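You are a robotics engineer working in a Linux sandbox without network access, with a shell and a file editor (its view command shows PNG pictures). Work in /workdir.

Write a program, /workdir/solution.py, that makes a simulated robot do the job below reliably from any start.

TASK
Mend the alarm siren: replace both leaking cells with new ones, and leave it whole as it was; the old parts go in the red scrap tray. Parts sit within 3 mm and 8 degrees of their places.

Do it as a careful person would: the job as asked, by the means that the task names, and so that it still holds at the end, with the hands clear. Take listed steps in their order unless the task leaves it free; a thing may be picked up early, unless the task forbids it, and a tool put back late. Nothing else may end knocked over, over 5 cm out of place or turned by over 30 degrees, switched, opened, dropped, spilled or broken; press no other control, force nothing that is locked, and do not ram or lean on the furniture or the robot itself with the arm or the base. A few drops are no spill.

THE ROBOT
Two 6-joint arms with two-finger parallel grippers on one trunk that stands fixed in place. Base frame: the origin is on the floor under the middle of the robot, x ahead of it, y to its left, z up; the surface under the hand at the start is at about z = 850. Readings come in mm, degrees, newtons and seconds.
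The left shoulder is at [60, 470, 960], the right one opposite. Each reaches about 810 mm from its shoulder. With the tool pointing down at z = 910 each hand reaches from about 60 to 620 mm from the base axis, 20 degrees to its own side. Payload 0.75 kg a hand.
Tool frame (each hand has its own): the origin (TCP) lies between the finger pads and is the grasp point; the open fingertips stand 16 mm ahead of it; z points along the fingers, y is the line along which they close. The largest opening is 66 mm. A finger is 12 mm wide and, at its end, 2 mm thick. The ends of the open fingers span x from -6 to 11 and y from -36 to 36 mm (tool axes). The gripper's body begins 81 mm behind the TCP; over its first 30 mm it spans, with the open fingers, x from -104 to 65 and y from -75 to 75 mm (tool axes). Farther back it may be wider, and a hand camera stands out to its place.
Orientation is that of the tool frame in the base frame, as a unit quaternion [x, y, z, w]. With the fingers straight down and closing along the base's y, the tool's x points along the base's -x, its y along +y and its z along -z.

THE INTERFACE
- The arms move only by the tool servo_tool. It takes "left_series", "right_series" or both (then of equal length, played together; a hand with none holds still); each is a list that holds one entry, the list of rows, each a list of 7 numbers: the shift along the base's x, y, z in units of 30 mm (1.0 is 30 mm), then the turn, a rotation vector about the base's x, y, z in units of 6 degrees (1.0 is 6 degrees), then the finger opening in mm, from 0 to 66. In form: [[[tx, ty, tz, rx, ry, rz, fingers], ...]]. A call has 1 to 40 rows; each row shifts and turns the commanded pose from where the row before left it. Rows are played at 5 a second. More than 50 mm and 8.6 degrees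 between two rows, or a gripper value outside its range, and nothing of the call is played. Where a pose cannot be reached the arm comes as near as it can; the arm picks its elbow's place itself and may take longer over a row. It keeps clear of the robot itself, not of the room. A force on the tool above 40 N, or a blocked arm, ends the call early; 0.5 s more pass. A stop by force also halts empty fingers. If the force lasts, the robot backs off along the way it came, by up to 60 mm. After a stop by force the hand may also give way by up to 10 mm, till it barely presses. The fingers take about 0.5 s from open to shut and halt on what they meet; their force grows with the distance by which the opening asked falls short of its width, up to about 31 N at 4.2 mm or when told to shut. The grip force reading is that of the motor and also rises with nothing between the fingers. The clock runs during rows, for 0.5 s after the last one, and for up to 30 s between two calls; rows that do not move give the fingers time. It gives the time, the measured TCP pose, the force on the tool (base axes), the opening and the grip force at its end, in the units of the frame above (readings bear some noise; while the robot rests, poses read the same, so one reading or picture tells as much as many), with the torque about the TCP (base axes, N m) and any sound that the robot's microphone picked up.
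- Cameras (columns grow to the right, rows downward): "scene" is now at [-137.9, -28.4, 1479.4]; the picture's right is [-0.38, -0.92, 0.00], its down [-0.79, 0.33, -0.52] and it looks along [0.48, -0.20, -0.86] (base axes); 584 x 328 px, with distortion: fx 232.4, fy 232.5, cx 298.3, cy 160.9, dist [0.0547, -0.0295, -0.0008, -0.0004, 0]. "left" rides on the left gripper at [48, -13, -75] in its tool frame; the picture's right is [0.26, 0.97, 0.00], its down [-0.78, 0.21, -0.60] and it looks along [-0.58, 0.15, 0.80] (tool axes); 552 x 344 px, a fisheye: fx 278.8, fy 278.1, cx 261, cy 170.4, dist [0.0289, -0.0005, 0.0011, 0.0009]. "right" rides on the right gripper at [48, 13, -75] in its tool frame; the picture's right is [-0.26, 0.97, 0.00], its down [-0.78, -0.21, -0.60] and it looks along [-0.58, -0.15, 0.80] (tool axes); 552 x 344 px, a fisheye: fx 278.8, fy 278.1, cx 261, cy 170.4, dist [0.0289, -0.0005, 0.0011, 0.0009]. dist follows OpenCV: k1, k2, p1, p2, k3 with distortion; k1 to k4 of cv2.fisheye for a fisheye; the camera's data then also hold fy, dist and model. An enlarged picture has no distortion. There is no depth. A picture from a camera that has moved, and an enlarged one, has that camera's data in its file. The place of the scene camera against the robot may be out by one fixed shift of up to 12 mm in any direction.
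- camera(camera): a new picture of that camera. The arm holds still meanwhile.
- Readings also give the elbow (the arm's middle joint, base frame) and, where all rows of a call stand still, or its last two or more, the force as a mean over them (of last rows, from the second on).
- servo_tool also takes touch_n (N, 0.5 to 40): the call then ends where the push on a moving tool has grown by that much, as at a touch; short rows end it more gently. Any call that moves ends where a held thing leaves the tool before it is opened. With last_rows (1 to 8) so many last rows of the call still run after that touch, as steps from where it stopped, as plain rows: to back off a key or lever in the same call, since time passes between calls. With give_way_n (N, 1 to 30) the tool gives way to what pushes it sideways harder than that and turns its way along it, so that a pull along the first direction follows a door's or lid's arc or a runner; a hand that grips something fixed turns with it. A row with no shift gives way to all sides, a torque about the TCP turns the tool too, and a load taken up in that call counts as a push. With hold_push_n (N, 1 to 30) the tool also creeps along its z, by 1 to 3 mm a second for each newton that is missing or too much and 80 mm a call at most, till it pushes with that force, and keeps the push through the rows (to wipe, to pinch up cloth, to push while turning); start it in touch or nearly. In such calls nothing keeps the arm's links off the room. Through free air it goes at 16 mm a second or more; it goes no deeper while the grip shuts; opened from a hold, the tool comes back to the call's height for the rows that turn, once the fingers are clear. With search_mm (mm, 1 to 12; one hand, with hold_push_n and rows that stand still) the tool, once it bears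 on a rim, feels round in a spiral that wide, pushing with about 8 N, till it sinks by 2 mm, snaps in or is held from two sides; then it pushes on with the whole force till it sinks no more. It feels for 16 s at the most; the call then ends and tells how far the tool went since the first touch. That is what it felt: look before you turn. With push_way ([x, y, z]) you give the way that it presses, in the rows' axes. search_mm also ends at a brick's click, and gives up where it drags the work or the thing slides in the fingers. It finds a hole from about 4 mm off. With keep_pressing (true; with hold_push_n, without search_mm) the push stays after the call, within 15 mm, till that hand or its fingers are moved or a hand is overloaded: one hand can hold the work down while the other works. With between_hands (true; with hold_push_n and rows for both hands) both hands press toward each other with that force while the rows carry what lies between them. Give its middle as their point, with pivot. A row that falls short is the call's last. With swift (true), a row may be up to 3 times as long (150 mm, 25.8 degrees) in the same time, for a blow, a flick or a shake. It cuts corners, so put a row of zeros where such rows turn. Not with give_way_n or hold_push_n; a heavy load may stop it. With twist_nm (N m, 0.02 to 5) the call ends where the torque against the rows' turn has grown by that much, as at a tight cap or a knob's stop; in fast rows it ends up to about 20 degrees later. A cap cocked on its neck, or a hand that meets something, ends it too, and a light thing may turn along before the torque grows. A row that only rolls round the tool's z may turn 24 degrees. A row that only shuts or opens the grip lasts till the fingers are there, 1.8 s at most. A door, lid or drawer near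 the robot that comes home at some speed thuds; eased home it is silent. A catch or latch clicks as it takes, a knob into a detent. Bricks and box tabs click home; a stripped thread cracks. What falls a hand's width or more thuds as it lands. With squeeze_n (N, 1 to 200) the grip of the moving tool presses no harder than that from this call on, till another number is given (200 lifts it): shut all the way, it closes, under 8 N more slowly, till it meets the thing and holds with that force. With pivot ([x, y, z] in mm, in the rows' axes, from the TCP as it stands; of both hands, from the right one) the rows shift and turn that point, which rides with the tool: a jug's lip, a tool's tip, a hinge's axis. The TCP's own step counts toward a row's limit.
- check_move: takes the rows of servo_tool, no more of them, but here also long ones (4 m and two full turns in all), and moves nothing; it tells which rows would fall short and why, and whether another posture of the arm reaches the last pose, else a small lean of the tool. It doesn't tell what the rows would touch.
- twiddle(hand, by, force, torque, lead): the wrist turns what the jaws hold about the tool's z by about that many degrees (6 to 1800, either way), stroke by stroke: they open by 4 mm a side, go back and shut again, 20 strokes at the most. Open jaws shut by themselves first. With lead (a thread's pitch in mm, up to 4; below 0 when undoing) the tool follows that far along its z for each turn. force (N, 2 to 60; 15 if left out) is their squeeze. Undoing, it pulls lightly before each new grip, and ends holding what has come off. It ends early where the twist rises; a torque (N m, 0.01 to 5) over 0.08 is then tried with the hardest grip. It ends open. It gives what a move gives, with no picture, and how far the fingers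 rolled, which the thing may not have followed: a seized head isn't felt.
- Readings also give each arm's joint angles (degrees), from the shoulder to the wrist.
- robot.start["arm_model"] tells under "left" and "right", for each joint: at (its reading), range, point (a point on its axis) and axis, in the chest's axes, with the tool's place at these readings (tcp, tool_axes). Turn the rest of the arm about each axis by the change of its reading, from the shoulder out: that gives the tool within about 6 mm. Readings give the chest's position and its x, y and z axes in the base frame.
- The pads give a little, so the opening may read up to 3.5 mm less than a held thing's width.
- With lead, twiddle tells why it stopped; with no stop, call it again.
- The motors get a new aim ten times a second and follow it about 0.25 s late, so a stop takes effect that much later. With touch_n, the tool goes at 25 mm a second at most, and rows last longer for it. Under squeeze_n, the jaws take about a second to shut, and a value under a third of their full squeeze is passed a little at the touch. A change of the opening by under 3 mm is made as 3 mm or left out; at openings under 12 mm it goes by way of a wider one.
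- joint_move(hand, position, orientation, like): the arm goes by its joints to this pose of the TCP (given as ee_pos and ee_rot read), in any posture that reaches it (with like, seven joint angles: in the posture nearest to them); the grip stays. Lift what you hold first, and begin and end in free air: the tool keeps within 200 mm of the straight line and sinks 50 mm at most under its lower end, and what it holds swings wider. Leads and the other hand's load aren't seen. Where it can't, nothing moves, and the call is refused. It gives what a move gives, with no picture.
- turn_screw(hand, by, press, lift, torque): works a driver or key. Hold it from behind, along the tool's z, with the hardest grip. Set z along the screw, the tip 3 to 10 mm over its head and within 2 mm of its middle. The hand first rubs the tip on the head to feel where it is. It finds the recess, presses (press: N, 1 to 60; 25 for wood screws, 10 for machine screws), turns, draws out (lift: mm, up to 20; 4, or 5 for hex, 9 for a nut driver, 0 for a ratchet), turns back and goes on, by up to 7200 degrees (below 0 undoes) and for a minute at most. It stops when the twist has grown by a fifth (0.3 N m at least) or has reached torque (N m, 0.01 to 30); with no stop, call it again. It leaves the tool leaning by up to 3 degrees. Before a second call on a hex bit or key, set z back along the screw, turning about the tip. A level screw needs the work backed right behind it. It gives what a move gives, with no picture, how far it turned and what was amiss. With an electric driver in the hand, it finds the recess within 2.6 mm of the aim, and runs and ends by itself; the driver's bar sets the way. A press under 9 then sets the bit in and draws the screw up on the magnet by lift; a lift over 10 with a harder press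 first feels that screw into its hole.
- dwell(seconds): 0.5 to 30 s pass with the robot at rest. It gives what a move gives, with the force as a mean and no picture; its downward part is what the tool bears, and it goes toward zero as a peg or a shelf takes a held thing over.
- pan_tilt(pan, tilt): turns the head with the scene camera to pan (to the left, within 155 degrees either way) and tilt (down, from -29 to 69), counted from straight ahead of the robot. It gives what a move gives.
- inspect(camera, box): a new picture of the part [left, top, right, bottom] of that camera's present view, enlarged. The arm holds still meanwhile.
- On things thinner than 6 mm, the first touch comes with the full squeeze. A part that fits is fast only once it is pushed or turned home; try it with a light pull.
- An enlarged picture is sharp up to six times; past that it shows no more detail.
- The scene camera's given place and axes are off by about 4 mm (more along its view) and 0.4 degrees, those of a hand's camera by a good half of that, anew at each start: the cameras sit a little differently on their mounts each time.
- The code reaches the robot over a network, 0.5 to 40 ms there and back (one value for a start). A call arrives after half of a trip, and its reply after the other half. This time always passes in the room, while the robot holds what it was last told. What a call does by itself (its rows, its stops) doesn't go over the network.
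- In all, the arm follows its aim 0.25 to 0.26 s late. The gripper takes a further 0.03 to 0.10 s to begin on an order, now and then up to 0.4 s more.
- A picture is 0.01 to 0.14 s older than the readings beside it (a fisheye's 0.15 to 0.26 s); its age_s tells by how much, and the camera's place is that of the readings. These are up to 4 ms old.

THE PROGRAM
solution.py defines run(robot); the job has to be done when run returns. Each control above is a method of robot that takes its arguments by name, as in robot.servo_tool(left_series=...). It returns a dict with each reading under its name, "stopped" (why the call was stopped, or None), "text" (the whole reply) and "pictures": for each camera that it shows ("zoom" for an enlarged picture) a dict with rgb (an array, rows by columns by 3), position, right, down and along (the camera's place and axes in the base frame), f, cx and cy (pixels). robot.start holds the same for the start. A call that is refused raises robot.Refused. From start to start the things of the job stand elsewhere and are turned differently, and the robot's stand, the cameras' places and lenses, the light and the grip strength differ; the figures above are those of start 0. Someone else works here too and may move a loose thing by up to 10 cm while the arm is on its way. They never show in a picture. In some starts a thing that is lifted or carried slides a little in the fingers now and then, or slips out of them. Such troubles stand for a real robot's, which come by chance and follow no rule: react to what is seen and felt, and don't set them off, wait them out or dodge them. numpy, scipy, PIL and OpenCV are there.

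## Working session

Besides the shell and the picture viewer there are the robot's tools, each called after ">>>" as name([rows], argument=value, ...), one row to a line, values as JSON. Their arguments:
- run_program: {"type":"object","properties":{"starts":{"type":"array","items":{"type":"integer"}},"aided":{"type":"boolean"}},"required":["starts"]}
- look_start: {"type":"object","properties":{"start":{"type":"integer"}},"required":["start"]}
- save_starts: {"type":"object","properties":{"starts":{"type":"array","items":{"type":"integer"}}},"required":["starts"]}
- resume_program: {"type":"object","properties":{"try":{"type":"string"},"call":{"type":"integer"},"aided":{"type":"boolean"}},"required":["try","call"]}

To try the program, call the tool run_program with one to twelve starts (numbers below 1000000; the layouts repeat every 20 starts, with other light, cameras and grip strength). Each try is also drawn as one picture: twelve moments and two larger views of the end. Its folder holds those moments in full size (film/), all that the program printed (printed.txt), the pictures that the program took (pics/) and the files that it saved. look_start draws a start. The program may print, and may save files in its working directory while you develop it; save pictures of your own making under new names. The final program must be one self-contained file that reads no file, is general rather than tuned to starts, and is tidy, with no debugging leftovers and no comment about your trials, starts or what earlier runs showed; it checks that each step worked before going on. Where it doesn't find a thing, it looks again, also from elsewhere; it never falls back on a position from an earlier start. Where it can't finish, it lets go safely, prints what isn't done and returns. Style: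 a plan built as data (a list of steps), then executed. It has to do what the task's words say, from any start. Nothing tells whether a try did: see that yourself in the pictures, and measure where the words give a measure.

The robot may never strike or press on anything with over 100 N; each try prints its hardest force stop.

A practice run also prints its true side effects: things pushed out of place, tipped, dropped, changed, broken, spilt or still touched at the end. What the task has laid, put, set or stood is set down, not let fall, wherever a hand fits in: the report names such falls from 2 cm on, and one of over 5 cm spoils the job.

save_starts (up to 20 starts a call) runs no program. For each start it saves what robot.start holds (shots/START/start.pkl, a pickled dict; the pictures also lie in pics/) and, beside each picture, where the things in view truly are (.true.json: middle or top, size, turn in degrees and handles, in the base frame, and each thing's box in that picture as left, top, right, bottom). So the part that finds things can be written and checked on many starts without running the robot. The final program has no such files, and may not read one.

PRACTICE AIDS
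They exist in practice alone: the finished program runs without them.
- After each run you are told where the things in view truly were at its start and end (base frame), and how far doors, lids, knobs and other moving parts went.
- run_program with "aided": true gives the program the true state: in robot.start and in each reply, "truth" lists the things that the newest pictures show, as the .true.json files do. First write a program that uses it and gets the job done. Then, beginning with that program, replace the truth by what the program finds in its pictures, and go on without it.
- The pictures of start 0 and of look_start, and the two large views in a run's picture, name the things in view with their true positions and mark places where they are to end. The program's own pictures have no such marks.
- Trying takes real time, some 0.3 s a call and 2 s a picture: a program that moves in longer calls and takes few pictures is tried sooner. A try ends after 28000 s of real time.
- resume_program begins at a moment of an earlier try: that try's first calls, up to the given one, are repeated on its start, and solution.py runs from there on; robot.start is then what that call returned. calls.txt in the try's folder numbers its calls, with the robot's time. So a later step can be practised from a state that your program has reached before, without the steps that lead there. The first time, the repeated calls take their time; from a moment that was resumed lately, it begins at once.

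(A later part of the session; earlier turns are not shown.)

View /tmp/m.png

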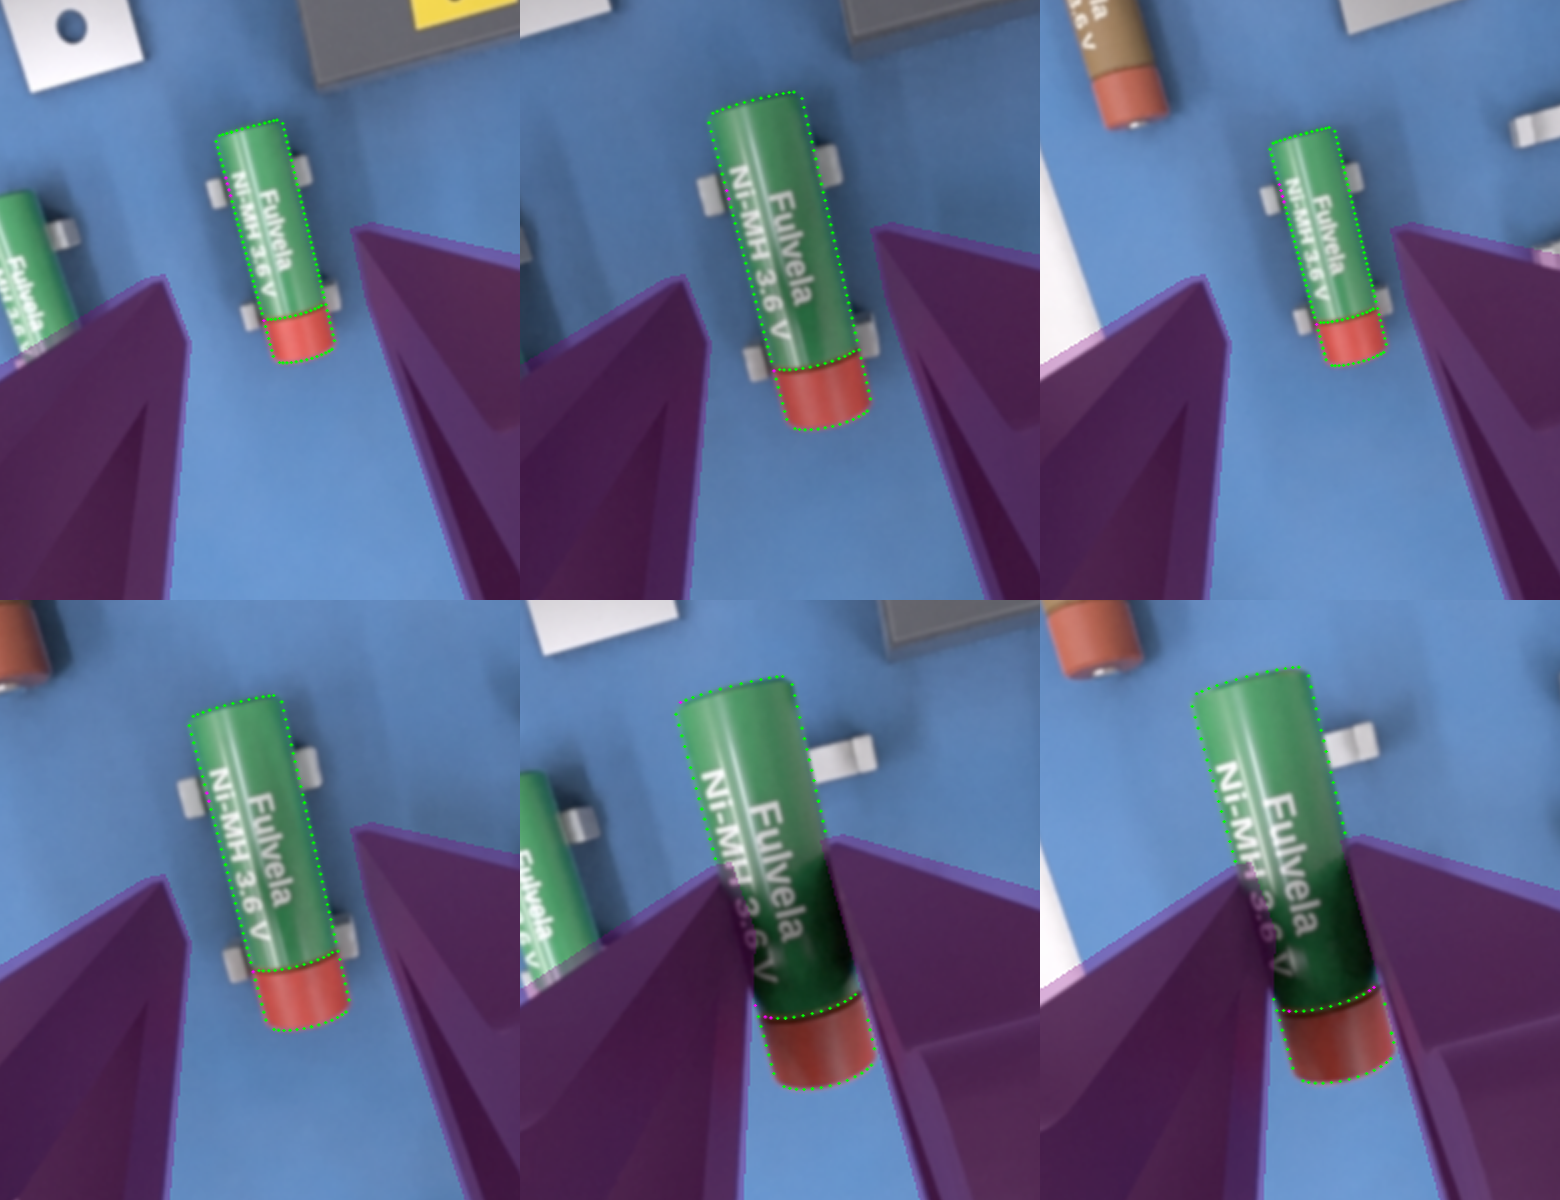

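```bash
cd /workdir && ls -la . src runs && cat src/p1_vision.py
```

```text
.:
total 176
drwxr-xr-x  7 agent agent  4096 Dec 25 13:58 .
drwxr-xr-x 22 root  root   4096 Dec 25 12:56 ..
-rw-r--r--  1 agent agent   693 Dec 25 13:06 a1.py
-rw-r--r--  1 agent agent  1514 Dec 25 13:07 a2.py
-rw-r--r--  1 agent agent   781 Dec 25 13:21 a3.py
-rw-r--r--  1 agent agent   408 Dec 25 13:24 a4.py
-rw-r--r--  1 agent agent   457 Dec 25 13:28 a5.py
-rw-r--r--  1 agent agent  2155 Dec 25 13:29 a6.py
-rw-r--r--  1 agent agent   868 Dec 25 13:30 a7.py
-rw-r--r--  1 agent agent  2222 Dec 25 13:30 a8.py
-rw-r--r--  1 agent agent  1288 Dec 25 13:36 a9.py
-rw-r--r--  1 agent agent  4991 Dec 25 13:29 ana.py
-rw-r--r--  1 agent agent  4312 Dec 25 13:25 arm.py
-rw-r--r--  1 agent agent  2633 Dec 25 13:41 dv.py
-rw-r--r--  1 agent agent  4958 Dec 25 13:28 eng.py
-rw-r--r--  1 agent agent  1941 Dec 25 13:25 exp.py
-rw-r--r--  1 agent agent  1351 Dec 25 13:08 exp2lib.py
-rw-r--r--  1 agent agent  1643 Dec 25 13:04 explib.py
-rw-r--r--  1 agent agent  1051 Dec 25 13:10 kin.py
-rw-r--r--  1 agent agent   692 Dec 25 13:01 mont.py
drwxr-xr-x  2 agent agent  4096 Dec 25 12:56 pics
drwxr-xr-x 13 agent agent  4096 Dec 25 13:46 runs
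drwxr-xr-x 22 agent agent  4096 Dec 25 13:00 shots
-rw-r--r--  1 agent agent 31494 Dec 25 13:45 solution.py
drwxr-xr-x  2 agent agent  4096 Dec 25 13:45 src
drwxr-xr-x  3 agent agent  4096 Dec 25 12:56 start0
-rw-r--r--  1 agent agent   773 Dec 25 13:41 t1.py
-rw-r--r--  1 agent agent   781 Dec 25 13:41 t2.py
-rw-r--r--  1 agent agent   692 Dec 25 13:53 t3.py
-rw-r--r--  1 agent agent   438 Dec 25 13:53 t4.py
-rw-r--r--  1 agent agent   829 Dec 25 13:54 t5.py
-rw-r--r--  1 agent agent   640 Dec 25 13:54 t6.py
-rw-r--r--  1 agent agent  1663 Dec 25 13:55 t7.py
-rw-r--r--  1 agent agent   806 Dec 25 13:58 t8.py

runs:
total 52
drwxr-xr-x 13 agent agent 4096 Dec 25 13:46 .
drwxr-xr-x  7 agent agent 4096 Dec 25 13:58 ..
drwxr-xr-x  4 agent agent 4096 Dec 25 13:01 002_start0
drwxr-xr-x  4 agent agent 4096 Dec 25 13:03 003_start0
drwxr-xr-x  4 agent agent 4096 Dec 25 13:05 004_start0
drwxr-xr-x  4 agent agent 4096 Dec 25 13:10 005_start0
drwxr-xr-x  4 agent agent 4096 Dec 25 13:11 006_start0
drwxr-xr-x  4 agent agent 4096 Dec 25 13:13 007_start0
drwxr-xr-x  4 agent agent 4096 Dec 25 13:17 008_start0
drwxr-xr-x  4 agent agent 4096 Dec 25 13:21 009_start0
drwxr-xr-x  4 agent agent 4096 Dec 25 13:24 010_start0
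drwxr-xr-x  4 agent agent 4096 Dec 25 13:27 011_start0
drwxr-xr-x  4 agent agent 4096 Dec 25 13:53 012_start0

src:
total 52
drwxr-xr-x 2 agent agent  4096 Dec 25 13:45 .
drwxr-xr-x 7 agent agent  4096 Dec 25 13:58 ..
-rw-r--r-- 1 agent agent  1510 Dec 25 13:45 dev.py
-rw-r--r-- 1 agent agent 16613 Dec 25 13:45 p1_vision.py
-rw-r--r-- 1 agent agent  8814 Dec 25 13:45 p2_hand.py
-rw-r--r-- 1 agent agent  4557 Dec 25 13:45 x1.py
"""Mend the alarm siren: cover off, leaking cells into the tray, new cells in, cover on.

Lengths are in mm, angles in degrees, forces in newtons; poses are 4 x 4 matrices.
The siren's frame has its origin under the middle of the case, x toward the
mounting tab and z up. The cover shares that frame while it is on. A cell's
frame lies in its middle, with x toward its red end.
"""
from collections import namedtuple

import cv2
import numpy as np
from scipy.spatial.transform import Rotation


class Trouble(Exception):
    """A step did not go as it should; it is begun again with a fresh look."""


# ---------------------------------------------------------------- geometry

def frame(axes=np.eye(3), origin=(0, 0, 0)):
    pose = np.eye(4)
    pose[:3, :3], pose[:3, 3] = axes, origin
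    return pose


def shift(x=0, y=0, z=0):
    return frame(origin=(x, y, z))


def spin(vector):
    return Rotation.from_rotvec(vector, degrees=True).as_matrix()


def turn(x=0, y=0, z=0):
    return frame(spin((x, y, z)))


def inverse(pose):
    return frame(pose[:3, :3].T, -pose[:3, :3].T @ pose[:3, 3])


def apply(pose, points):
    return np.asarray(points, float) @ pose[:3, :3].T + pose[:3, 3]


def squared(columns):
    """The rotation matrix nearest to three roughly square axes."""
    u, _, v = np.linalg.svd(np.transpose(columns))
    return u @ v


def difference(a, b):
    """The shift and the rotation vector that take pose b to pose a."""
    rotation = Rotation.from_matrix(a[:3, :3] @ b[:3, :3].T)
    return np.r_[a[:3, 3] - b[:3, 3], rotation.as_rotvec(degrees=True)]


def displaced(pose, by):
    return frame(spin(by[3:]) @ pose[:3, :3], pose[:3, 3] + by[:3])


def apart(a, b):
    """Distance and angle between two poses."""
    return np.linalg.norm(difference(a, b).reshape(2, 3), axis=1)


def heading(pose):
    return np.degrees(np.arctan2(pose[1, 0], pose[0, 0]))


def levelled(pose, z):
    return shift(*pose[:2, 3], z) @ turn(z=heading(pose))


def corners(bounds):
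    return np.array(np.meshgrid(*np.reshape(bounds, (3, 2)))).reshape(3, -1).T


# ---------------------------------------------------------------- pictures

LIGHT, DARK, YELLOW, RED, GREEN, BLUE, UNBLUE, BROWN = range(8)


def contrasts(rgb):
    """Per colour name, a measure that is higher inside a patch of that colour than around it."""
    r, g, b = np.moveaxis(np.log(rgb + 12), -1, 0)
    light = (r + g + b) / 3
    return np.stack([light, -light, np.minimum(r, g) - b, r - np.maximum(g, b),
                     g - np.maximum(r, b), b - r, r - b, r - b], -1)


def colour_masks(rgb):
    """Per colour name, which pixels have it; lightness is judged against the blue board."""
    r, g, b = np.moveaxis(np.log(rgb + 12), -1, 0)
    light, warm, lime = (r + g + b) / 3, r - g, g - b
    blue = (b - r > 0.4) & (lime < -0.08)
    board = np.percentile(light[blue], 70) if blue.mean() > 0.01 else np.median(light)
    grey = (abs(warm) < 0.16) & (abs(lime) < 0.18)
    return [grey & (light > min(board + 0.15, 5.4)),
            ~blue & (light < board - 0.15) & (abs(warm) < 0.25) & (abs(lime) < 0.3),
            (lime > 0.5) & (warm > -0.1) & (warm < 0.45),
            (warm > 0.45) & (lime < 0.4),
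            (warm < -0.2) & (lime > 0.1),
            blue, ~blue,
            (warm > 0.08) & (warm < 0.42) & (lime > 0.12) & (lime < 0.5)]


class View:
    """An enlarged picture and the pose of its camera."""

    def __init__(self, picture):
        self.focal, self.centre = picture["f"], np.array([picture["cx"], picture["cy"]])
        axes = squared([picture["right"], picture["down"], picture["along"]])
        self.pose = frame(axes, picture["position"])
        self.rgb = cv2.GaussianBlur(picture["rgb"].astype(np.float32), (0, 0), 0.8)
        self.masks = colour_masks(self.rgb)
        self.clear = (self.rgb.max(-1) > 1).astype(np.float32)
        self.clear = cv2.erode(self.clear, np.ones((7, 7)), borderValue=0)

    def project(self, pose, points):
        seen = apply(inverse(self.pose) @ pose, points)
        return seen[..., :2] / np.maximum(seen[..., 2:], 1) * self.focal + self.centre

    def hide(self, pose, points):
        """Leave out the part of the picture that a convex body covers."""
        hull = cv2.convexHull(np.round(self.project(pose, points)).astype(np.int32))
        cv2.fillConvexPoly(self.clear, hull, 0)

    def eye(self, pose):
        return apply(inverse(pose), self.pose[:3, 3])


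def sample(image, pixels):
    pixels = np.atleast_3d(pixels.T).T.astype(np.float32)
    return cv2.remap(image, pixels[..., 0], pixels[..., 1], cv2.INTER_LINEAR)


# ---------------------------------------------------------------- edge models
# An edge point is a row: place (3), tangent (3), outward direction (3), colour inside it.

def line(a, b, outward, colour, trim=0.8, step=1.5):
    a, b = np.array(a, float), np.array(b, float)
    length = np.linalg.norm(b - a)
    along = np.linspace(trim, length - trim, max(2, int((length - 2 * trim) / step) + 1))
    tangent = (b - a) / length
    return np.array([[*(a + s * tangent), *tangent, *outward, colour] for s in along])


def rectangle(x0, x1, y0, y1, z, colour):
    return np.vstack([line((x0, y0, z), (x1, y0, z), (0, -1, 0), colour),
                      line((x0, y1, z), (x1, y1, z), (0, 1, 0), colour),
                      line((x0, y0, z), (x0, y1, z), (-1, 0, 0), colour),
                      line((x1, y0, z), (x1, y1, z), (1, 0, 0), colour)])


def circle(x, y, z, radius, colour):
    angles = np.linspace(0, 2 * np.pi, 16, endpoint=False)
    return np.array([[x + radius * c, y + radius * s, z, -s, c, 0, c, s, 0, colour]
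                     for c, s in zip(np.cos(angles), np.sin(angles))])


def silhouette(bounds, eye, colour, **spacing):
    """The edges of a box at which a face that is seen meets one that is not."""
    ends, axes, edges = np.reshape(bounds, (3, 2)).astype(float), np.eye(3), []
    for i, j, k in ((0, 1, 2), (1, 2, 0), (2, 0, 1)):
        for side_i, side_j in ((-1, -1), (-1, 1), (1, -1), (1, 1)):
            outward = side_i * axes[i] + side_j * axes[j]
            a = np.where(outward > 0, ends[:, 1], ends[:, 0])
            b = np.where(axes[k] > 0, ends[:, 1], a)
            if side_i * (eye - a)[i] * side_j * (eye - a)[j] < 0 and b[k] - a[k] > 2.5:
                edges.append(line(a, b, outward, colour, **spacing))
    return np.vstack(edges)


def unhidden(edges, eye, boxes):
    points = edges[:, :3]
    rays = np.where(abs(eye - points) < 1e-6, 1e-6, eye - points)
    keep = np.ones(len(edges), bool)
    for bounds in boxes:
        low, high = np.reshape(bounds, (3, 2)).T
        a, b = (low + 0.3 - points) / rays, (high - 0.3 - points) / rays
        near, far = np.minimum(a, b).max(1), np.maximum(a, b).min(1)
        keep &= (near >= far) | (far <= 0)
    return edges[keep]


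def match_edges(view, pose, edges, reach, width=3):
    """Where each model point's edge is in the picture, sought along its normal."""
    points, rows = edges[:, :3], np.arange(len(edges))
    pixels = view.project(pose, points)
    tangent = view.project(pose, points + 0.1 * edges[:, 3:6]) - pixels
    outward = view.project(pose, points + 0.1 * edges[:, 6:9]) - pixels
    normal = tangent[:, ::-1] * (1, -1) / (np.linalg.norm(tangent, axis=1)[:, None] + 1e-9)
    normal *= np.where((normal * outward).sum(1) < 0, -1, 1)[:, None]
    offsets = np.arange(-reach - width - 1, reach + width + 2)
    ladder = pixels[:, None] + offsets[:, None] * normal[:, None]
    colours = sample(view.rgb, ladder)
    profile = contrasts(colours)[rows, :, edges[:, 9].astype(int)]
    middle = np.arange(width, len(offsets) - width)
    steps = sum(profile[:, middle - k] - profile[:, middle + k] for k in range(1, width + 1))
    steps *= (sample(view.clear, ladder)[:, middle] > 0.99) / width
    peaks = (steps[:, 1:-1] >= steps[:, :-2]) & (steps[:, 1:-1] > steps[:, 2:])
    merit = peaks * steps[:, 1:-1] * np.exp(-0.5 * (offsets[middle[1:-1]] / reach) ** 2)
    at = merit.argmax(1) + width + 1
    outside = colours[rows, at + width][:, None]
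    swing = colours[rows, at - width][:, None] - outside
    across = colours[rows[:, None], at[:, None] + np.arange(1 - width, width)] - outside
    share = np.clip((across * swing).sum(-1) / ((swing ** 2).sum(-1) + 1e-6), 0, 1)
    found = pixels + (offsets[at] - width + 0.5 + share.sum(1))[:, None] * normal
    visible = sample(view.clear, pixels[:, None])[:, 0] > 0.99
    matched = visible & (steps[rows, at - width] > 0.12) & (merit.max(1) > 0)
    return found, normal, matched, visible


def fit(view, guess, model, spread, reaches):
    """Fit an edge model to a picture; spread is how far the pose may stray from the guess.

    Gives the pose and the share of the visible edge points that agree with it.
    """
    prior, change = np.diag(1 / np.square(spread, dtype=float)), np.zeros(6)

    def posed(by):
        return guess @ frame(spin(by[3:]), by[:3])

    def misses(by):
        return ((view.project(posed(by), edges[:, :3]) - found) * normal).sum(1)

    for reach in reaches:
        edges = model(view.eye(posed(change)))
        found, normal, matched, visible = match_edges(view, posed(change), edges, reach)
        for k in range(6):
            miss = misses(change)
            slope = np.stack([(misses(change + d) - miss) * 1e3 for d in np.eye(6) / 1e3], 1)
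            scale = max(0.5 * reach * 0.7 ** k, 0.6)
            weighted = slope.T * matched / (1 + (miss / scale) ** 2) ** 2 / (2 * scale) ** 2
            change -= np.linalg.solve(weighted @ slope + prior, weighted @ miss + prior @ change)
    agreeing = matched & (abs(misses(change)) < 1.5)
    return posed(change), agreeing.sum() / max(visible.sum(), 0.35 * len(edges))


def likeness(view, pose, shape):
    """How well the picture's colours agree with a shape at a pose, from -1 to 1."""
    score = 0
    for colour, weight, points in shape.patches:
        signs = (2.0 * view.masks[colour] - 1).astype(np.float32) * view.clear
        score += weight * sample(signs, view.project(pose, points)[:, None]).mean()
    return score / sum(abs(weight) for _, weight, _ in shape.patches)


def search(view, shape, middle, span, swing=180, count=1, cell=2.0):
    """The places around a level pose where a shape's colours show best, with their scores."""
    rim = int(max(np.linalg.norm(p[:, :2], axis=1).max() for _, _, p in shape.patches) / cell) + 1
    nx, ny = (int(s / cell) for s in span)
    x, y = np.meshgrid(np.arange(-nx - rim, nx + rim + 1), np.arange(-ny - rim, ny + rim + 1))
    plans = []
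    for colour, weight, points in shape.patches:
        signs = (2.0 * view.masks[colour] - 1).astype(np.float32) * view.clear
        plane = np.stack([x * cell, y * cell, np.full(x.shape, points[0, 2])], -1)
        plan = sample(cv2.blur(signs, (3, 3)), view.project(middle, plane))
        plans.append(cv2.blur(plan, (2, 2)) * np.float32(weight / len(points)))
    angles = np.arange(-swing, swing + 1, 5)
    scores = np.zeros((len(angles), 2 * ny + 1, 2 * nx + 1), np.float32)
    for score, angle in zip(scores, angles):
        for plan, (_, _, points) in zip(plans, shape.patches):
            for i, j in np.round(apply(turn(z=angle), points)[:, :2] / cell).astype(int) + rim:
                score += plan[j:j + 2 * ny + 1, i:i + 2 * nx + 1]
    scores /= sum(abs(weight) for _, weight, _ in shape.patches)
    places = []
    for _ in range(count):
        k, j, i = np.unravel_index(scores.argmax(), scores.shape)
        pose = middle @ shift((i - nx) * cell, (j - ny) * cell) @ turn(z=angles[k])
        places.append((scores[k, j, i], pose))
        near = apply(inverse(pose) @ middle, np.stack([x, y, 0 * x], -1) * cell)[rim:-rim, rim:-rim]
        scores[:, (abs(near[..., :2]) < 1.5 * np.array(shape.bounds[1:4:2])).all(-1)] = -1
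    return places


# ---------------------------------------------------------------- the things

Shape = namedtuple("Shape", "name bounds rest patches edges")
Shape.__doc__ = """A kind of thing: its box, its origin's height when it lies on the board,
its patches of colour, and its edges as a function of the eye's place."""


def patch(colour, weight, xs, ys, z):
    return colour, weight, np.array([(x, y, z) for x in xs for y in ys], float)


def cover_edges(eye):
    edges = np.vstack([rectangle(-60, -28, -20, 20, 34, LIGHT),
                       rectangle(28, 60, -9, 9, 34, YELLOW)])
    return unhidden(edges, eye, [(-23, 23, -14, 14, 34, 46)])


def base_edges(eye):
    walls = [(-65, 65, -29, -26, 0, 12), (-65, 65, 26, 29, 0, 12), (-65, 65, -29, 29, 0, 2),
             (-65, -62, -29, 29, 0, 12), (62, 65, -29, 29, 0, 12)]
    block, relay = (-95, -65, -14, 14, 0, 24), (-51.7, -34.3, -18, -2.2, 5.75, 18.2)
    rim = np.vstack([silhouette((-65, 65, -29, 29, 0, 12), eye, UNBLUE, step=2.7),
                     silhouette((65, 89, -13, 13, 0, 3), eye, UNBLUE),
                     silhouette(block, eye, UNBLUE)])
    joins = (abs(abs(rim[:, 0]) - 67) < 5) & (abs(rim[:, 1]) < 16)
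    edges = [rim[~joins], circle(79, 0, 3, 3.3, BLUE), silhouette(relay, eye, YELLOW)]
    for y, mark in ((-14, -9.7), (14, 10.3)):
        edges += [rectangle(-19.6, -12.7, y - 1.05, y + 1.05, 5.75, LIGHT),
                  rectangle(49.3, 56.7, mark - 0.9, mark + 0.9, 5.75, LIGHT),
                  rectangle(52.1, 53.9, mark - 3.7, mark + 3.7, 5.75, LIGHT)]
        walls.append((-11, 47, y - 7, y + 7, 6, 24))
    return unhidden(np.vstack(edges), eye, walls + [block, relay])


def cell_edges(colour, minus=-24.7, band=14.0, plus=23.8, radius=7.25):
    def edges(eye):
        facing = np.arctan2(eye[2], eye[1])
        half = np.arccos(radius / max(np.hypot(eye[1], eye[2]), radius + 1))
        parts = []
        for angle in (facing - half, facing + half):
            outward = np.array([0, np.cos(angle), np.sin(angle)])
            for a, b, inside in ((minus, band, colour), (band, plus, RED)):
                parts.append(line(radius * outward + (a, 0, 0), radius * outward + (b, 0, 0),
                                  outward, inside, step=1.2))
        for x, way, inside in ((minus, -1, colour), (band, -1, RED), (plus, 1, RED)):
            far_side = x != band and way * (eye[0] - x) > 0
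            for angle in facing + np.pi * far_side + np.linspace(-1, 1, 13):
                c, s = np.cos(angle), np.sin(angle)
                outward = (0, c, s) if far_side else (way, 0, 0)
                parts.append([[x, radius * c, radius * s, 0, -s, c, *outward, inside]])
        return np.vstack(parts)
    return edges


def cell_shape(name, colour):
    return Shape(name, (-25, 25, -7, 7, -7, 7), 7,
                 [patch(colour, 3, range(-21, 12, 4), (-4, 0, 4), 3),
                  patch(RED, 1.5, (17, 21), (-3, 3), 3),
                  patch(colour, -0.7, range(-20, 21, 10), (-12, 12), 3),
                  patch(colour, -0.3, (-31,), (-3, 3), 3)], cell_edges(colour))


COVER = Shape("cover", (-65, 65, -29, 29, 12, 46), -12,
              [patch(YELLOW, 2, range(32, 57, 6), (-6, 0, 6), 34),
               patch(LIGHT, 1, (-57, -44, -31), (-17, -8, 8, 17), 34),
               patch(DARK, 1, range(-55, 56, 22), (-24.5, 24.5), 34),
               patch(DARK, 0.7, (32, 44, 56), (-14, 14), 34),
               patch(DARK, 0.3, (-15, 0, 15), (-10, 10), 34)], cover_edges)
BASE = Shape("open siren", (-95, 89, -29, 29, 0, 24), 0,
             [patch(YELLOW, 2, (-48, -43, -38), (-15, -10, -5), 18),
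              patch(LIGHT, 1, (72, 85), (-9, -3, 3, 9), 3),
              patch(GREEN, 0.5, (-57, -26, 58), (-20, 0, 20), 6),
              patch(DARK, 0.7, (-90, -80, -70), (-9, 0, 9), 22),
              patch(UNBLUE, 1, range(-60, 61, 20), (-26, 26), 10),
              patch(BLUE, 0.7, (-85, 80), (-26, 26), 0)], base_edges)
TRAY = Shape("tray", (-50, 50, -65, 65, 0, 22), 0,
             [patch(RED, 2, range(-44, 45, 22), range(-58, 59, 29), 18),
              patch(RED, -1, (-58, 58), range(-50, 51, 25), 18),
              patch(RED, -1, range(-40, 41, 20), (-74, 74), 18)],
             lambda eye: silhouette((-50, 50, -65, 65, 0, 22), eye, RED, trim=10, step=2.5))
BOARD = Shape("kit board", (-260, 260, -95, 95, -8, 0), 0,
              [patch(BLUE, 2, range(-245, 246, 35), (-82, -40, 0, 40, 82), 0),
               patch(BLUE, -1, range(-240, 241, 40), (-110, 110), 0),
               patch(BLUE, -0.5, (-275, 275), range(-80, 81, 40), 0)],
              lambda eye: rectangle(-260, 260, -95, 95, 0, BLUE)[::4])
OLD_CELL = cell_shape("leaking cell", BROWN)
NEW_CELL = cell_shape("new cell", GREEN)
```

```bash
cd /workdir && cat src/p2_hand.py && cat src/x1.py && cat src/dev.py && cat dv.py t3.py
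```

```text
# ---------------------------------------------------------------- the hands

JOINTS = [0, 1, 3, 4, 5, 6]
FRICTION = np.array([0.34, 0.6, 0.2, 0.1, 0.15, 0.25])     # a joint trails its aim by this
LEAST_STEP = np.array([0.05, 0.06, 0.06, 0.15, 0.15, 0.3])
STIFFNESS = np.array([50, 190, 250, 35, 70, 15])           # N m per radian
JOINT_MARGIN = np.array([5, 5, 30, 5, 5, 5])
TIP = 16                                                   # the fingertips, ahead of the TCP
HAND_BOX = [100, 0, 420, 320]


def finger_edges(opening):
    edges = []
    for side in (-1, 1):
        y = side * opening / 2
        edges += [line((-4.95, y, TIP), (4.95, y, TIP), (0, -side, 1), DARK, 0.6, 0.6),
                  line((-4.95, y, TIP), (-5.9, y, TIP - 5), (-1, -side, 0), DARK, 0.6, 0.6),
                  line((4.95, y + side * 1.6, TIP), (7.0, y + side * 6.0, TIP - 10),
                       (1, side, 1), DARK, 0.6, 0.8)]
    return np.vstack(edges)


def finger_hull(opening, side):
    return [(x * (6 + 0.28 * back), side * (opening / 2 + y), TIP + 0.8 - back)
            for back in (0, 60) for x in (-1, 1) for y in (-0.8, 2.6 + 0.5 * back)]


class Chain:
    """The kinematics of one arm."""

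    def __init__(self, start, side):
        model = start["arm_model"][side]
        self.home, self.points, self.axes, self.limits = (
            np.array(model[key], float)[JOINTS] for key in ("at", "point", "axis", "range"))
        self.axes /= np.linalg.norm(self.axes, axis=1, keepdims=True)
        self.chest = shift(*start["chest position"])
        self.tool = frame(squared(model["tool_axes"]), model["tcp"])

    def forward(self, angles):
        """The tool's pose and its rates of change with each joint."""
        pose, axes, points = self.chest, [], []
        for rotation, axis, point in zip(spin(self.axes * (angles - self.home)[:, None]),
                                         self.axes, self.points):
            axes.append(pose[:3, :3] @ axis)
            points.append(apply(pose, point))
            pose = pose @ frame(rotation, point - rotation @ point)
        pose = pose @ self.tool
        return pose, np.hstack([np.radians(np.cross(axes, pose[:3, 3] - points)), axes]).T

    def solve(self, goal, angles):
        for _ in range(40):
            pose, rates = self.forward(angles)
            miss = difference(goal, pose)
            if abs(miss).max() < 1e-3:
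                return angles
            step = np.linalg.solve(rates.T @ rates + 1e-3 * np.eye(6), rates.T @ miss)
            angles = angles + step * min(1, 20 / abs(step).max())
        return None

    def reaches(self, goal):
        near = frame(self.tool[:3, :3], goal[:3, 3])
        roll = (heading(near) - heading(goal) + 180) % 360 - 180
        angles = self.solve(goal, self.home + (0, 0, 0, 0, 0, roll))
        if angles is None:
            return False
        angles = (angles + 180) % 360 - 180
        return ((angles > self.limits[:, 0] + JOINT_MARGIN)
                & (angles < self.limits[:, 1] - JOINT_MARGIN)).all()


class Hand:
    """One arm with its gripper and camera.

    The soft joints trail their aims, so each aim is set ahead by the friction and by a sag
    that is learnt on the way. The pose read from the motors is off too; it is corrected
    whenever the camera sees a thing of known place.
    """

    def __init__(self, robot, side):
        self.robot, self.side, self.chain = robot, side, Chain(robot.start, side)
        self.note(robot.start)
        self.sent, self.aim, self.sag = self.read, self.angles, np.zeros(6)
        self.error, self.mount = np.zeros(6), None
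        self.opening, self.load, self.width, self.sounds = 66, None, 0, ""

    def note(self, reply):
        axes = Rotation.from_quat(reply[self.side + "_ee_rot"]).as_matrix()
        self.read = frame(axes, reply[self.side + "_ee_pos"])
        self.gap = reply[self.side + "_finger_gap"]
        angles = np.array(reply[self.side + "_joint angles"])[JOINTS]
        refined = self.chain.solve(self.read, angles)
        self.angles = angles if refined is None else refined

    @property
    def pose(self):
        return displaced(self.read, self.error)

    def reaches(self, goal):
        return self.chain.reaches(displaced(goal, -self.error))

    def play(self, aims, rest=2):
        """Send the joints through a list of aims and let them come to rest."""
        rows = []
        for aim in aims:
            pose = self.chain.forward(aim)[0]
            count = int(max(apart(pose, self.sent) / (48, 8.4))) + 1
            step = difference(pose, self.sent) / np.repeat((30, 6), 3) / count
            rows += [[*step, self.opening]] * count
            self.sent = pose
        rows += [[0] * 6 + [self.opening]] * rest
        for first in range(0, len(rows), 40):
            reply = self.robot.servo_tool(**{self.side + "_series": [rows[first:first + 40]]})
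            self.note(reply)
            self.sounds += " ".join(l for l in reply["text"].splitlines() if "heard" in l)
            if reply["stopped"]:
                self.sent, self.aim = self.read, self.angles
                raise Trouble(f"the {self.side} arm was stopped: {reply['stopped']}")
        if self.load and self.gap < self.width - 3:
            raise Trouble(f"the {self.load[0].name} slipped out of the {self.side} hand")

    def move(self, goal, pace=25, push=None):
        """Go straight to a pose; with push, bear up or down there with about that force."""
        way = difference(displaced(goal, -self.error), self.read)
        count = int(max(np.linalg.norm(way[:3]) / pace, np.linalg.norm(way[3:]) / 7)) + 1
        angles = before = reached = self.angles
        sense, aim, aims = np.zeros(6), self.aim, []
        for share in np.arange(1, count + 1) / count:
            angles = self.chain.solve(displaced(self.read, way * share), angles)
            if angles is None:
                raise Trouble(f"the {self.side} arm cannot reach that far")
            going = abs(angles - reached) > LEAST_STEP
            sense = np.where(going, np.sign(angles - reached), sense)
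            reached = np.where(going, angles, reached)
            aim = np.where(going, angles + self.sag + sense * FRICTION, aim)
            aims.append(aim)
        self.aim = aim
        if push is None:
            self.play(aims)
            rate = np.where(abs(self.angles - before) > 3, 1, 0.6) * abs(sense)
            self.sag += rate * (aim - self.angles - sense * FRICTION - self.sag)
        else:
            torques = np.degrees(self.chain.forward(angles)[1][2]) * push / 1000
            self.play(np.array(aims) + np.degrees(torques / STIFFNESS))

    def settle(self, goal, within=1.0, tries=6):
        """Move to a pose in free air and correct until the hand is that near."""
        for _ in range(tries):
            miss = difference(goal, self.pose)
            if np.linalg.norm(miss * (1, 1, 0.5, 0.6, 0.6, 0.6)) < within:
                break
            self.move(goal)

    def open(self, opening):
        self.opening, self.load = opening, None
        self.play([], rest=3)

    def look(self, box=HAND_BOX):
        view = View(self.robot.inspect(camera=self.side, box=box)["pictures"]["zoom"])
        if self.mount is None:
            return view
        view.pose = self.pose @ self.mount
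        for side in (-1, 1):
            view.hide(self.pose, finger_hull(self.gap, side))
        return view

    def calibrate(self):
        """Find the camera's true place on the gripper from where it sees the fingertips."""
        mounts = []
        for opening in (56, 40, 24, 48, 32, 64):
            self.open(opening)
            view, edges = self.look(), finger_edges(self.gap)
            tool, agreement = fit(view, self.read, lambda eye: edges, (4, 4, 4, 0.01, 0.01, 0.01),
                                  (26, 18, 12, 8, 5, 3))
            mount = inverse(tool) @ view.pose
            if agreement > 0.6:
                for other in mounts:
                    if apart(mount, other)[0] < 0.8:
                        self.mount = displaced(other, difference(mount, other) / 2)
                        return
                mounts.append(mount)
        raise Trouble(f"the {self.side} camera does not show the fingertips clearly")

    def anchor(self, seen, known):
        """Correct the hand's pose so that a thing just seen comes to lie where it is known to be."""
        self.error = difference(known @ inverse(seen) @ self.pose, self.read)


def tool_at(pose, tips, lean, flip=0):
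    """The tool's pose with the fingertips at a point of a thing, closing across its length.

    The hand leans away from its camera, which then looks down from above.
    """
    return pose @ shift(*tips) @ turn(z=flip) @ turn(y=180 + lean) @ shift(z=-TIP)

def see(h,shape,known,first=False,extra=None):
    v=h.look()
    if h.load: v.hide(h.pose@h.load[1],corners(h.load[0].bounds))
    g=known
    if first: (sc,g),=search(v,shape,known,(36,36),15)
    p,q=fit(v,g,shape.edges,(15,15,15,6,6,6) if first else (4,4,4,2,2,2),(24,14,8,5,3) if first else (14,8,5,3))
    print(' see',h.side,shape.name,round(q,2),pp(inverse(known)@p))
    return p,v
def anch(h,shape,known,first=False):
    p,v=see(h,shape,known,first); h.anchor(p,known); print('   error',h.error)
def rel(h,W): return pp(inverse(W)@h.pose@shift(z=TIP))
def hold(L,W,shape):
    L.opening=50
    L.move(tool_at(W,(-60,0,80),30,180)); anch(L,shape,W,True)
    L.settle(tool_at(W,(-76,0,40),30,180),1.5); anch(L,shape,W)
    L.settle(tool_at(W,(-76,0,7),30,180),2)
    L.open(0); L.move(L.pose,push=-8); print('hold',L.gap,rel(L,W),force(L))
def pull(R,W,travel):
    p=R.pose; R.sounds=''
    for F in range(2,31,2):
        R.move(shift(z=1)@p,push=F); print('  pull',F,force(R),rel(R,W),R.sounds,R.gap)
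        if R.pose[2,3]-p[2,3]>travel: break
    R.move(shift(z=45)@p,pace=8)
def run(robot):
    L,R=Hand(robot,'left'),Hand(robot,'right')
    robot.pan_tilt(pan=0,tilt=55)
    W=shift(317,-30,858)@turn(z=-90)
    R.move(tool_at(W,(120,10,160),20)); L.move(tool_at(W,(-190,10,160),20,180))
    for h in(L,R): h.calibrate(); print(h.mount[:3,3])
    View(robot.inspect(camera='scene',box=[200,106,396,216])['pictures']['zoom'])
    hold(L,W,COVER)
    R.opening=66
    R.move(tool_at(W,(5,0,85),20)); anch(R,COVER,W,True)
    R.settle(tool_at(W,(-5,0,42),20),1); anch(R,COVER,W)
    R.settle(tool_at(W,(-5,0,17),20),1.5)
    R.open(0); pull(R,W,2)
    R.move(tool_at(W,(35,74,62),20)); R.settle(tool_at(W,(35,74,12),20),1.5); R.move(tool_at(W,(35,74,3),20),pace=3,push=0); R.open(66); R.move(tool_at(W,(35,74,70),20))
    for y in(-14,14):
        R.opening=24
        R.move(tool_at(W,(10,0,85),20)); anch(R,BASE,W,True)
        R.settle(tool_at(W,(18,y,32),20),.7); anch(R,BASE,W)
        R.settle(tool_at(W,(18,y,26),20),.7); print('above',rel(R,W))
        R.move(tool_at(W,(18,y,13.5),20),pace=4,push=0); print('down',rel(R,W),force(R))
        R.open(0); print('shut',R.gap,rel(R,W)); R.load=(OLD_CELL,inverse(R.pose)@W@shift(18,y,17)); R.width=R.gap
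        R.look()
        pull(R,W,2)
        C,v=see(R,OLD_CELL,R.pose@R.load[1]) if 0 else (None,R.look())
        X=10 if y<0 else 40
        spot=W@shift(X,-62,7.25)@turn(z=0 if y<0 else 0)@shift(x=0 if y<0 else 35)
        g=spot@inverse(R.load[1])
        R.move(shift(z=45)@g); R.settle(shift(z=7)@g,1.5); R.move(shift(z=-1)@g,pace=3,push=-1); print('laid',rel(R,W),force(R))
        R.open(22); R.move(shift(z=40)@g,pace=10); R.look(); robot.dwell(seconds=3); R.look()
    L.move(L.pose,push=0); L.open(50); L.move(tool_at(W,(-76,0,60),30,180)); L.move(tool_at(W,(-190,10,160),20,180))
    View(robot.inspect(camera='scene',box=[200,106,396,216])['pictures']['zoom'])
    for t,l,f in[((10,0,85),20,0),((18,0,30),20,0),((30,0,40),0,90),((0,-20,40),0,90),((18,0,40),0,180),((18,0,40),0,135),((18,0,45),0,45)]:
        R.opening=66; R.move(tool_at(W,t,l,f)); R.look()
    R.opening=26
    for y,Y in((14,31),(-14,-25)):
        N=W@shift(135,Y,12)
        R.move(tool_at(N,(0,0,60),20)); N,v=see(R,NEW_CELL,N,True)
        N=levelled(N,N[2,3]); R.settle(tool_at(N,(0,0,18),20),1); N,v=see(R,NEW_CELL,N); N=levelled(N,N[2,3]); print('cell',pp(inverse(W)@N))
        R.settle(tool_at(N,(0,0,10),20),.8); R.settle(tool_at(N,(0,0,-4),20),1.2); R.open(0); print('shut',R.gap,rel(R,N)); R.width=R.gap
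        inh=inverse(R.pose)@N
        R.move(tool_at(N,(0,0,40),20),pace=10)
        C,v=see(R,NEW_CELL,R.pose@inh); inh=inverse(R.pose)@C; print('in hand',pp(inh))
        R.load=(NEW_CELL,inh)
        R.move(tool_at(W,(10,y,70),20)); anch(R,BASE,W,True)
        g=W@shift(18,y,17)@inverse(inh); g=g
        R.settle(shift(z=20)@g,.7); anch(R,BASE,W)
        R.settle(shift(z=16)@g,.6); R.sounds=''
        def cell(): return pp(inverse(W)@R.pose@inh)
        print('above',cell())
        for z in(12,9,6,3,0): R.move(shift(z=z)@g,push=0); print('  down',z,cell(),force(R),R.sounds)
        R.look()
        for F in range(3,28,3):
            R.move(g,push=-F); print('  push',F,cell(),force(R),R.sounds)
            if R.sounds: break
        R.look(); R.move(R.pose,push=0); R.open(20); R.move(shift(z=30)@g,pace=8); R.opening=26; R.move(tool_at(W,(10,0,85),20)); R.look()
    print(R.reply.keys())
    View(robot.inspect(camera='scene',box=[200,106,396,216])['pictures']['zoom'])


# ======================= dev hooks
import pickle,time
np.set_printoptions(precision=2,suppress=True,linewidth=200)
LOG=dict(views=[],moves=[],fits=[])
def pp(p): return np.r_[p[:3,3],Rotation.from_matrix(p[:3,:3]).as_euler('xyz',degrees=True)].round(1).tolist()
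_vi=View.__init__
def _vinit(s,pic):
    _vi(s,pic); s.n=len(LOG['views']); LOG['views'].append(dict(pic=pic))
View.__init__=_vinit
_look=Hand.look
def _lk(s,*a,**k):
    v=_look(s,*a,**k); LOG['views'][v.n].update(side=s.side,read=s.read,pose=s.pose,cam=v.pose,gap=s.gap,load=s.load and (s.load[0].name,s.load[1])); return v
Hand.look=_lk
_fit=fit
def fit(view,guess,model,spread,reaches):
    p,q=_fit(view,guess,model,spread,reaches); LOG['fits'].append(dict(n=view.n,guess=guess,pose=p,q=q,edges=model(view.eye(p)),cam=view.pose,clear=np.packbits(view.clear>.5),spread=spread)); return p,q
_note=Hand.note
def _nt(s,r): _note(s,r); s.reply=r
Hand.note=_nt
_mv=Hand.move
def _move(s,goal,*a,**k):
    b=s.angles; sag=s.sag.copy(); aim0=s.aim; p0=s.pose
    try: _mv(s,goal,*a,**k)
    finally: LOG['moves'].append(dict(side=s.side,t=s.reply['time'],goal=goal,p0=p0,pose=s.pose,before=b,aim0=aim0,aim=s.aim,angles=s.angles,sag=sag,push=k.get('push'),force=force(s),want=s.chain.solve(displaced(goal,-s.error),s.angles),gap=s.gap))
Hand.move=_move
def force(h): return np.array(h.reply.get(h.side+'_mean force') or h.reply[h.side+'_wrist_force'])
_run=run
def run(robot):
    try: _run(robot)
    finally: pickle.dump(LOG,open('log.pkl','wb'))
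"""offline helpers"""
import pickle,cv2,numpy as np,time,glob,json
np.set_printoptions(precision=2,suppress=True,linewidth=200)
exec(open('/workdir/src/p1_vision.py').read())
from ana import grid,plot
def load(run):
    d=glob.glob(f'/workdir/runs/{run}*')[0]; return pickle.load(open(d+'/log.pkl','rb'))
def draw(view,items,s=1,gamma=.75,text=None):
    im=(255*(view.rgb[:,:,::-1]/255.)**gamma).astype(np.uint8)
    im[view.clear<.5]=im[view.clear<.5]*.7+(40,0,40)
    im=cv2.resize(im,None,fx=s,fy=s,interpolation=cv2.INTER_CUBIC)
    for pose,model in items:
        E=model(view.eye(pose)); f,n,ok,vis=match_edges(view,pose,E,3); uv=view.project(pose,E[:,:3]); good=ok&(abs(((uv-f)*n).sum(1))<1.5)
        for u,g,v in zip(uv,good,vis):
            if v: cv2.circle(im,tuple(((u+.5)*s*16-8).astype(int)),16,(0,255,0) if g else (255,0,255),-1,cv2.LINE_AA,4)
    if text: cv2.putText(im,text,(3,14),0,.45,(0,255,255),1)
    return im
def show(ims,cols,scale=1,f='/tmp/m.png'): cv2.imwrite(f,grid(ims,cols,scale))
def pp(p): return np.r_[p[:3,3],Rotation.from_matrix(p[:3,:3]).as_euler('xyz',degrees=True)].round(1).tolist()
from scipy.optimize import least_squares
def bundle(views,poses,model,p,fixed=(),reaches=(8,6,4,3,3),free=True,verbose=True):
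    """model(p,eye)->edges with a count that does not depend on small changes of p"""
    names=[k for k in p if k not in fixed]; n=len(names)
    for reach in reaches:
        D=[]
        for v,P in zip(views,poses):
            e=v.eye(P); E,keep=model(p,e); dE=[(model({**p,k:p[k]+1e-5},e)[0][:,:3]-E[:,:3])/1e-5 if len(model({**p,k:p[k]+1e-5},e)[0])==len(E) else (E[:,:3]-model({**p,k:p[k]-1e-5},e)[0][:,:3])/1e-5 for k in names]
            f,nr,ok,vis=match_edges(v,P,E,reach); ok&=keep; D.append((E[ok,:3],np.array(dE)[:,ok],f[ok],nr[ok]))
        def res(x):
            out=[x[:n]*.3,x[n:]*(.05 if free else 100)]
            for i,(v,P) in enumerate(zip(views,poses)):
                E,dE,f,nr=D[i]; b=x[n+6*i:][:6]
                out.append(((v.project(P@frame(spin(b[3:]),b[:3]),E+np.tensordot(x[:n],dE,1))-f)*nr).sum(1))
            return np.concatenate(out)
        s=least_squares(res,np.zeros(n+6*len(views)),loss='cauchy',f_scale=max(.4,reach/5),max_nfev=20,x_scale='jac')
        for k,d in zip(names,s.x): p[k]+=d
        poses[:]=[P@frame(spin(s.x[n+6*i:][3:6]),s.x[n+6*i:][:3]) for i,P in enumerate(poses)]
    if verbose: print('med',np.median(abs(s.fun)).round(3),{k:round(float(v),2) for k,v in p.items()})
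def moved_edges(E,pose):
    E=E.copy(); E[:,:3]=apply(pose,E[:,:3]); E[:,3:6]=E[:,3:6]@pose[:3,:3].T; E[:,6:9]=E[:,6:9]@pose[:3,:3].T; return E
from dv import *
import sys
def views(L):
    out=[]
    for n,l in enumerate(L['views']):
        v=View(l['pic'])
        if 'cam' in l: v.pose=l['cam']
        fs=[f for f in L['fits'] if f['n']==n]
        if fs: v.pose=fs[-1]['cam']; v.clear=np.unpackbits(fs[-1]['clear'])[:v.clear.size].reshape(v.clear.shape).astype(np.float32)
        out.append((v,fs,l))
    return out
if __name__=='__main__':
    L=load(sys.argv[1]); V=views(L); print(len(V))
    ks=eval(sys.argv[2]); 
    show([draw(V[k][0],[(f['pose'],lambda e,f=f:f['edges']) for f in V[k][1]],text=f"{k} {V[k][2].get('side','')} {[round(float(f['q']),2) for f in V[k][1]]}") for k in ks],int(sys.argv[3]),float(sys.argv[4]))
```

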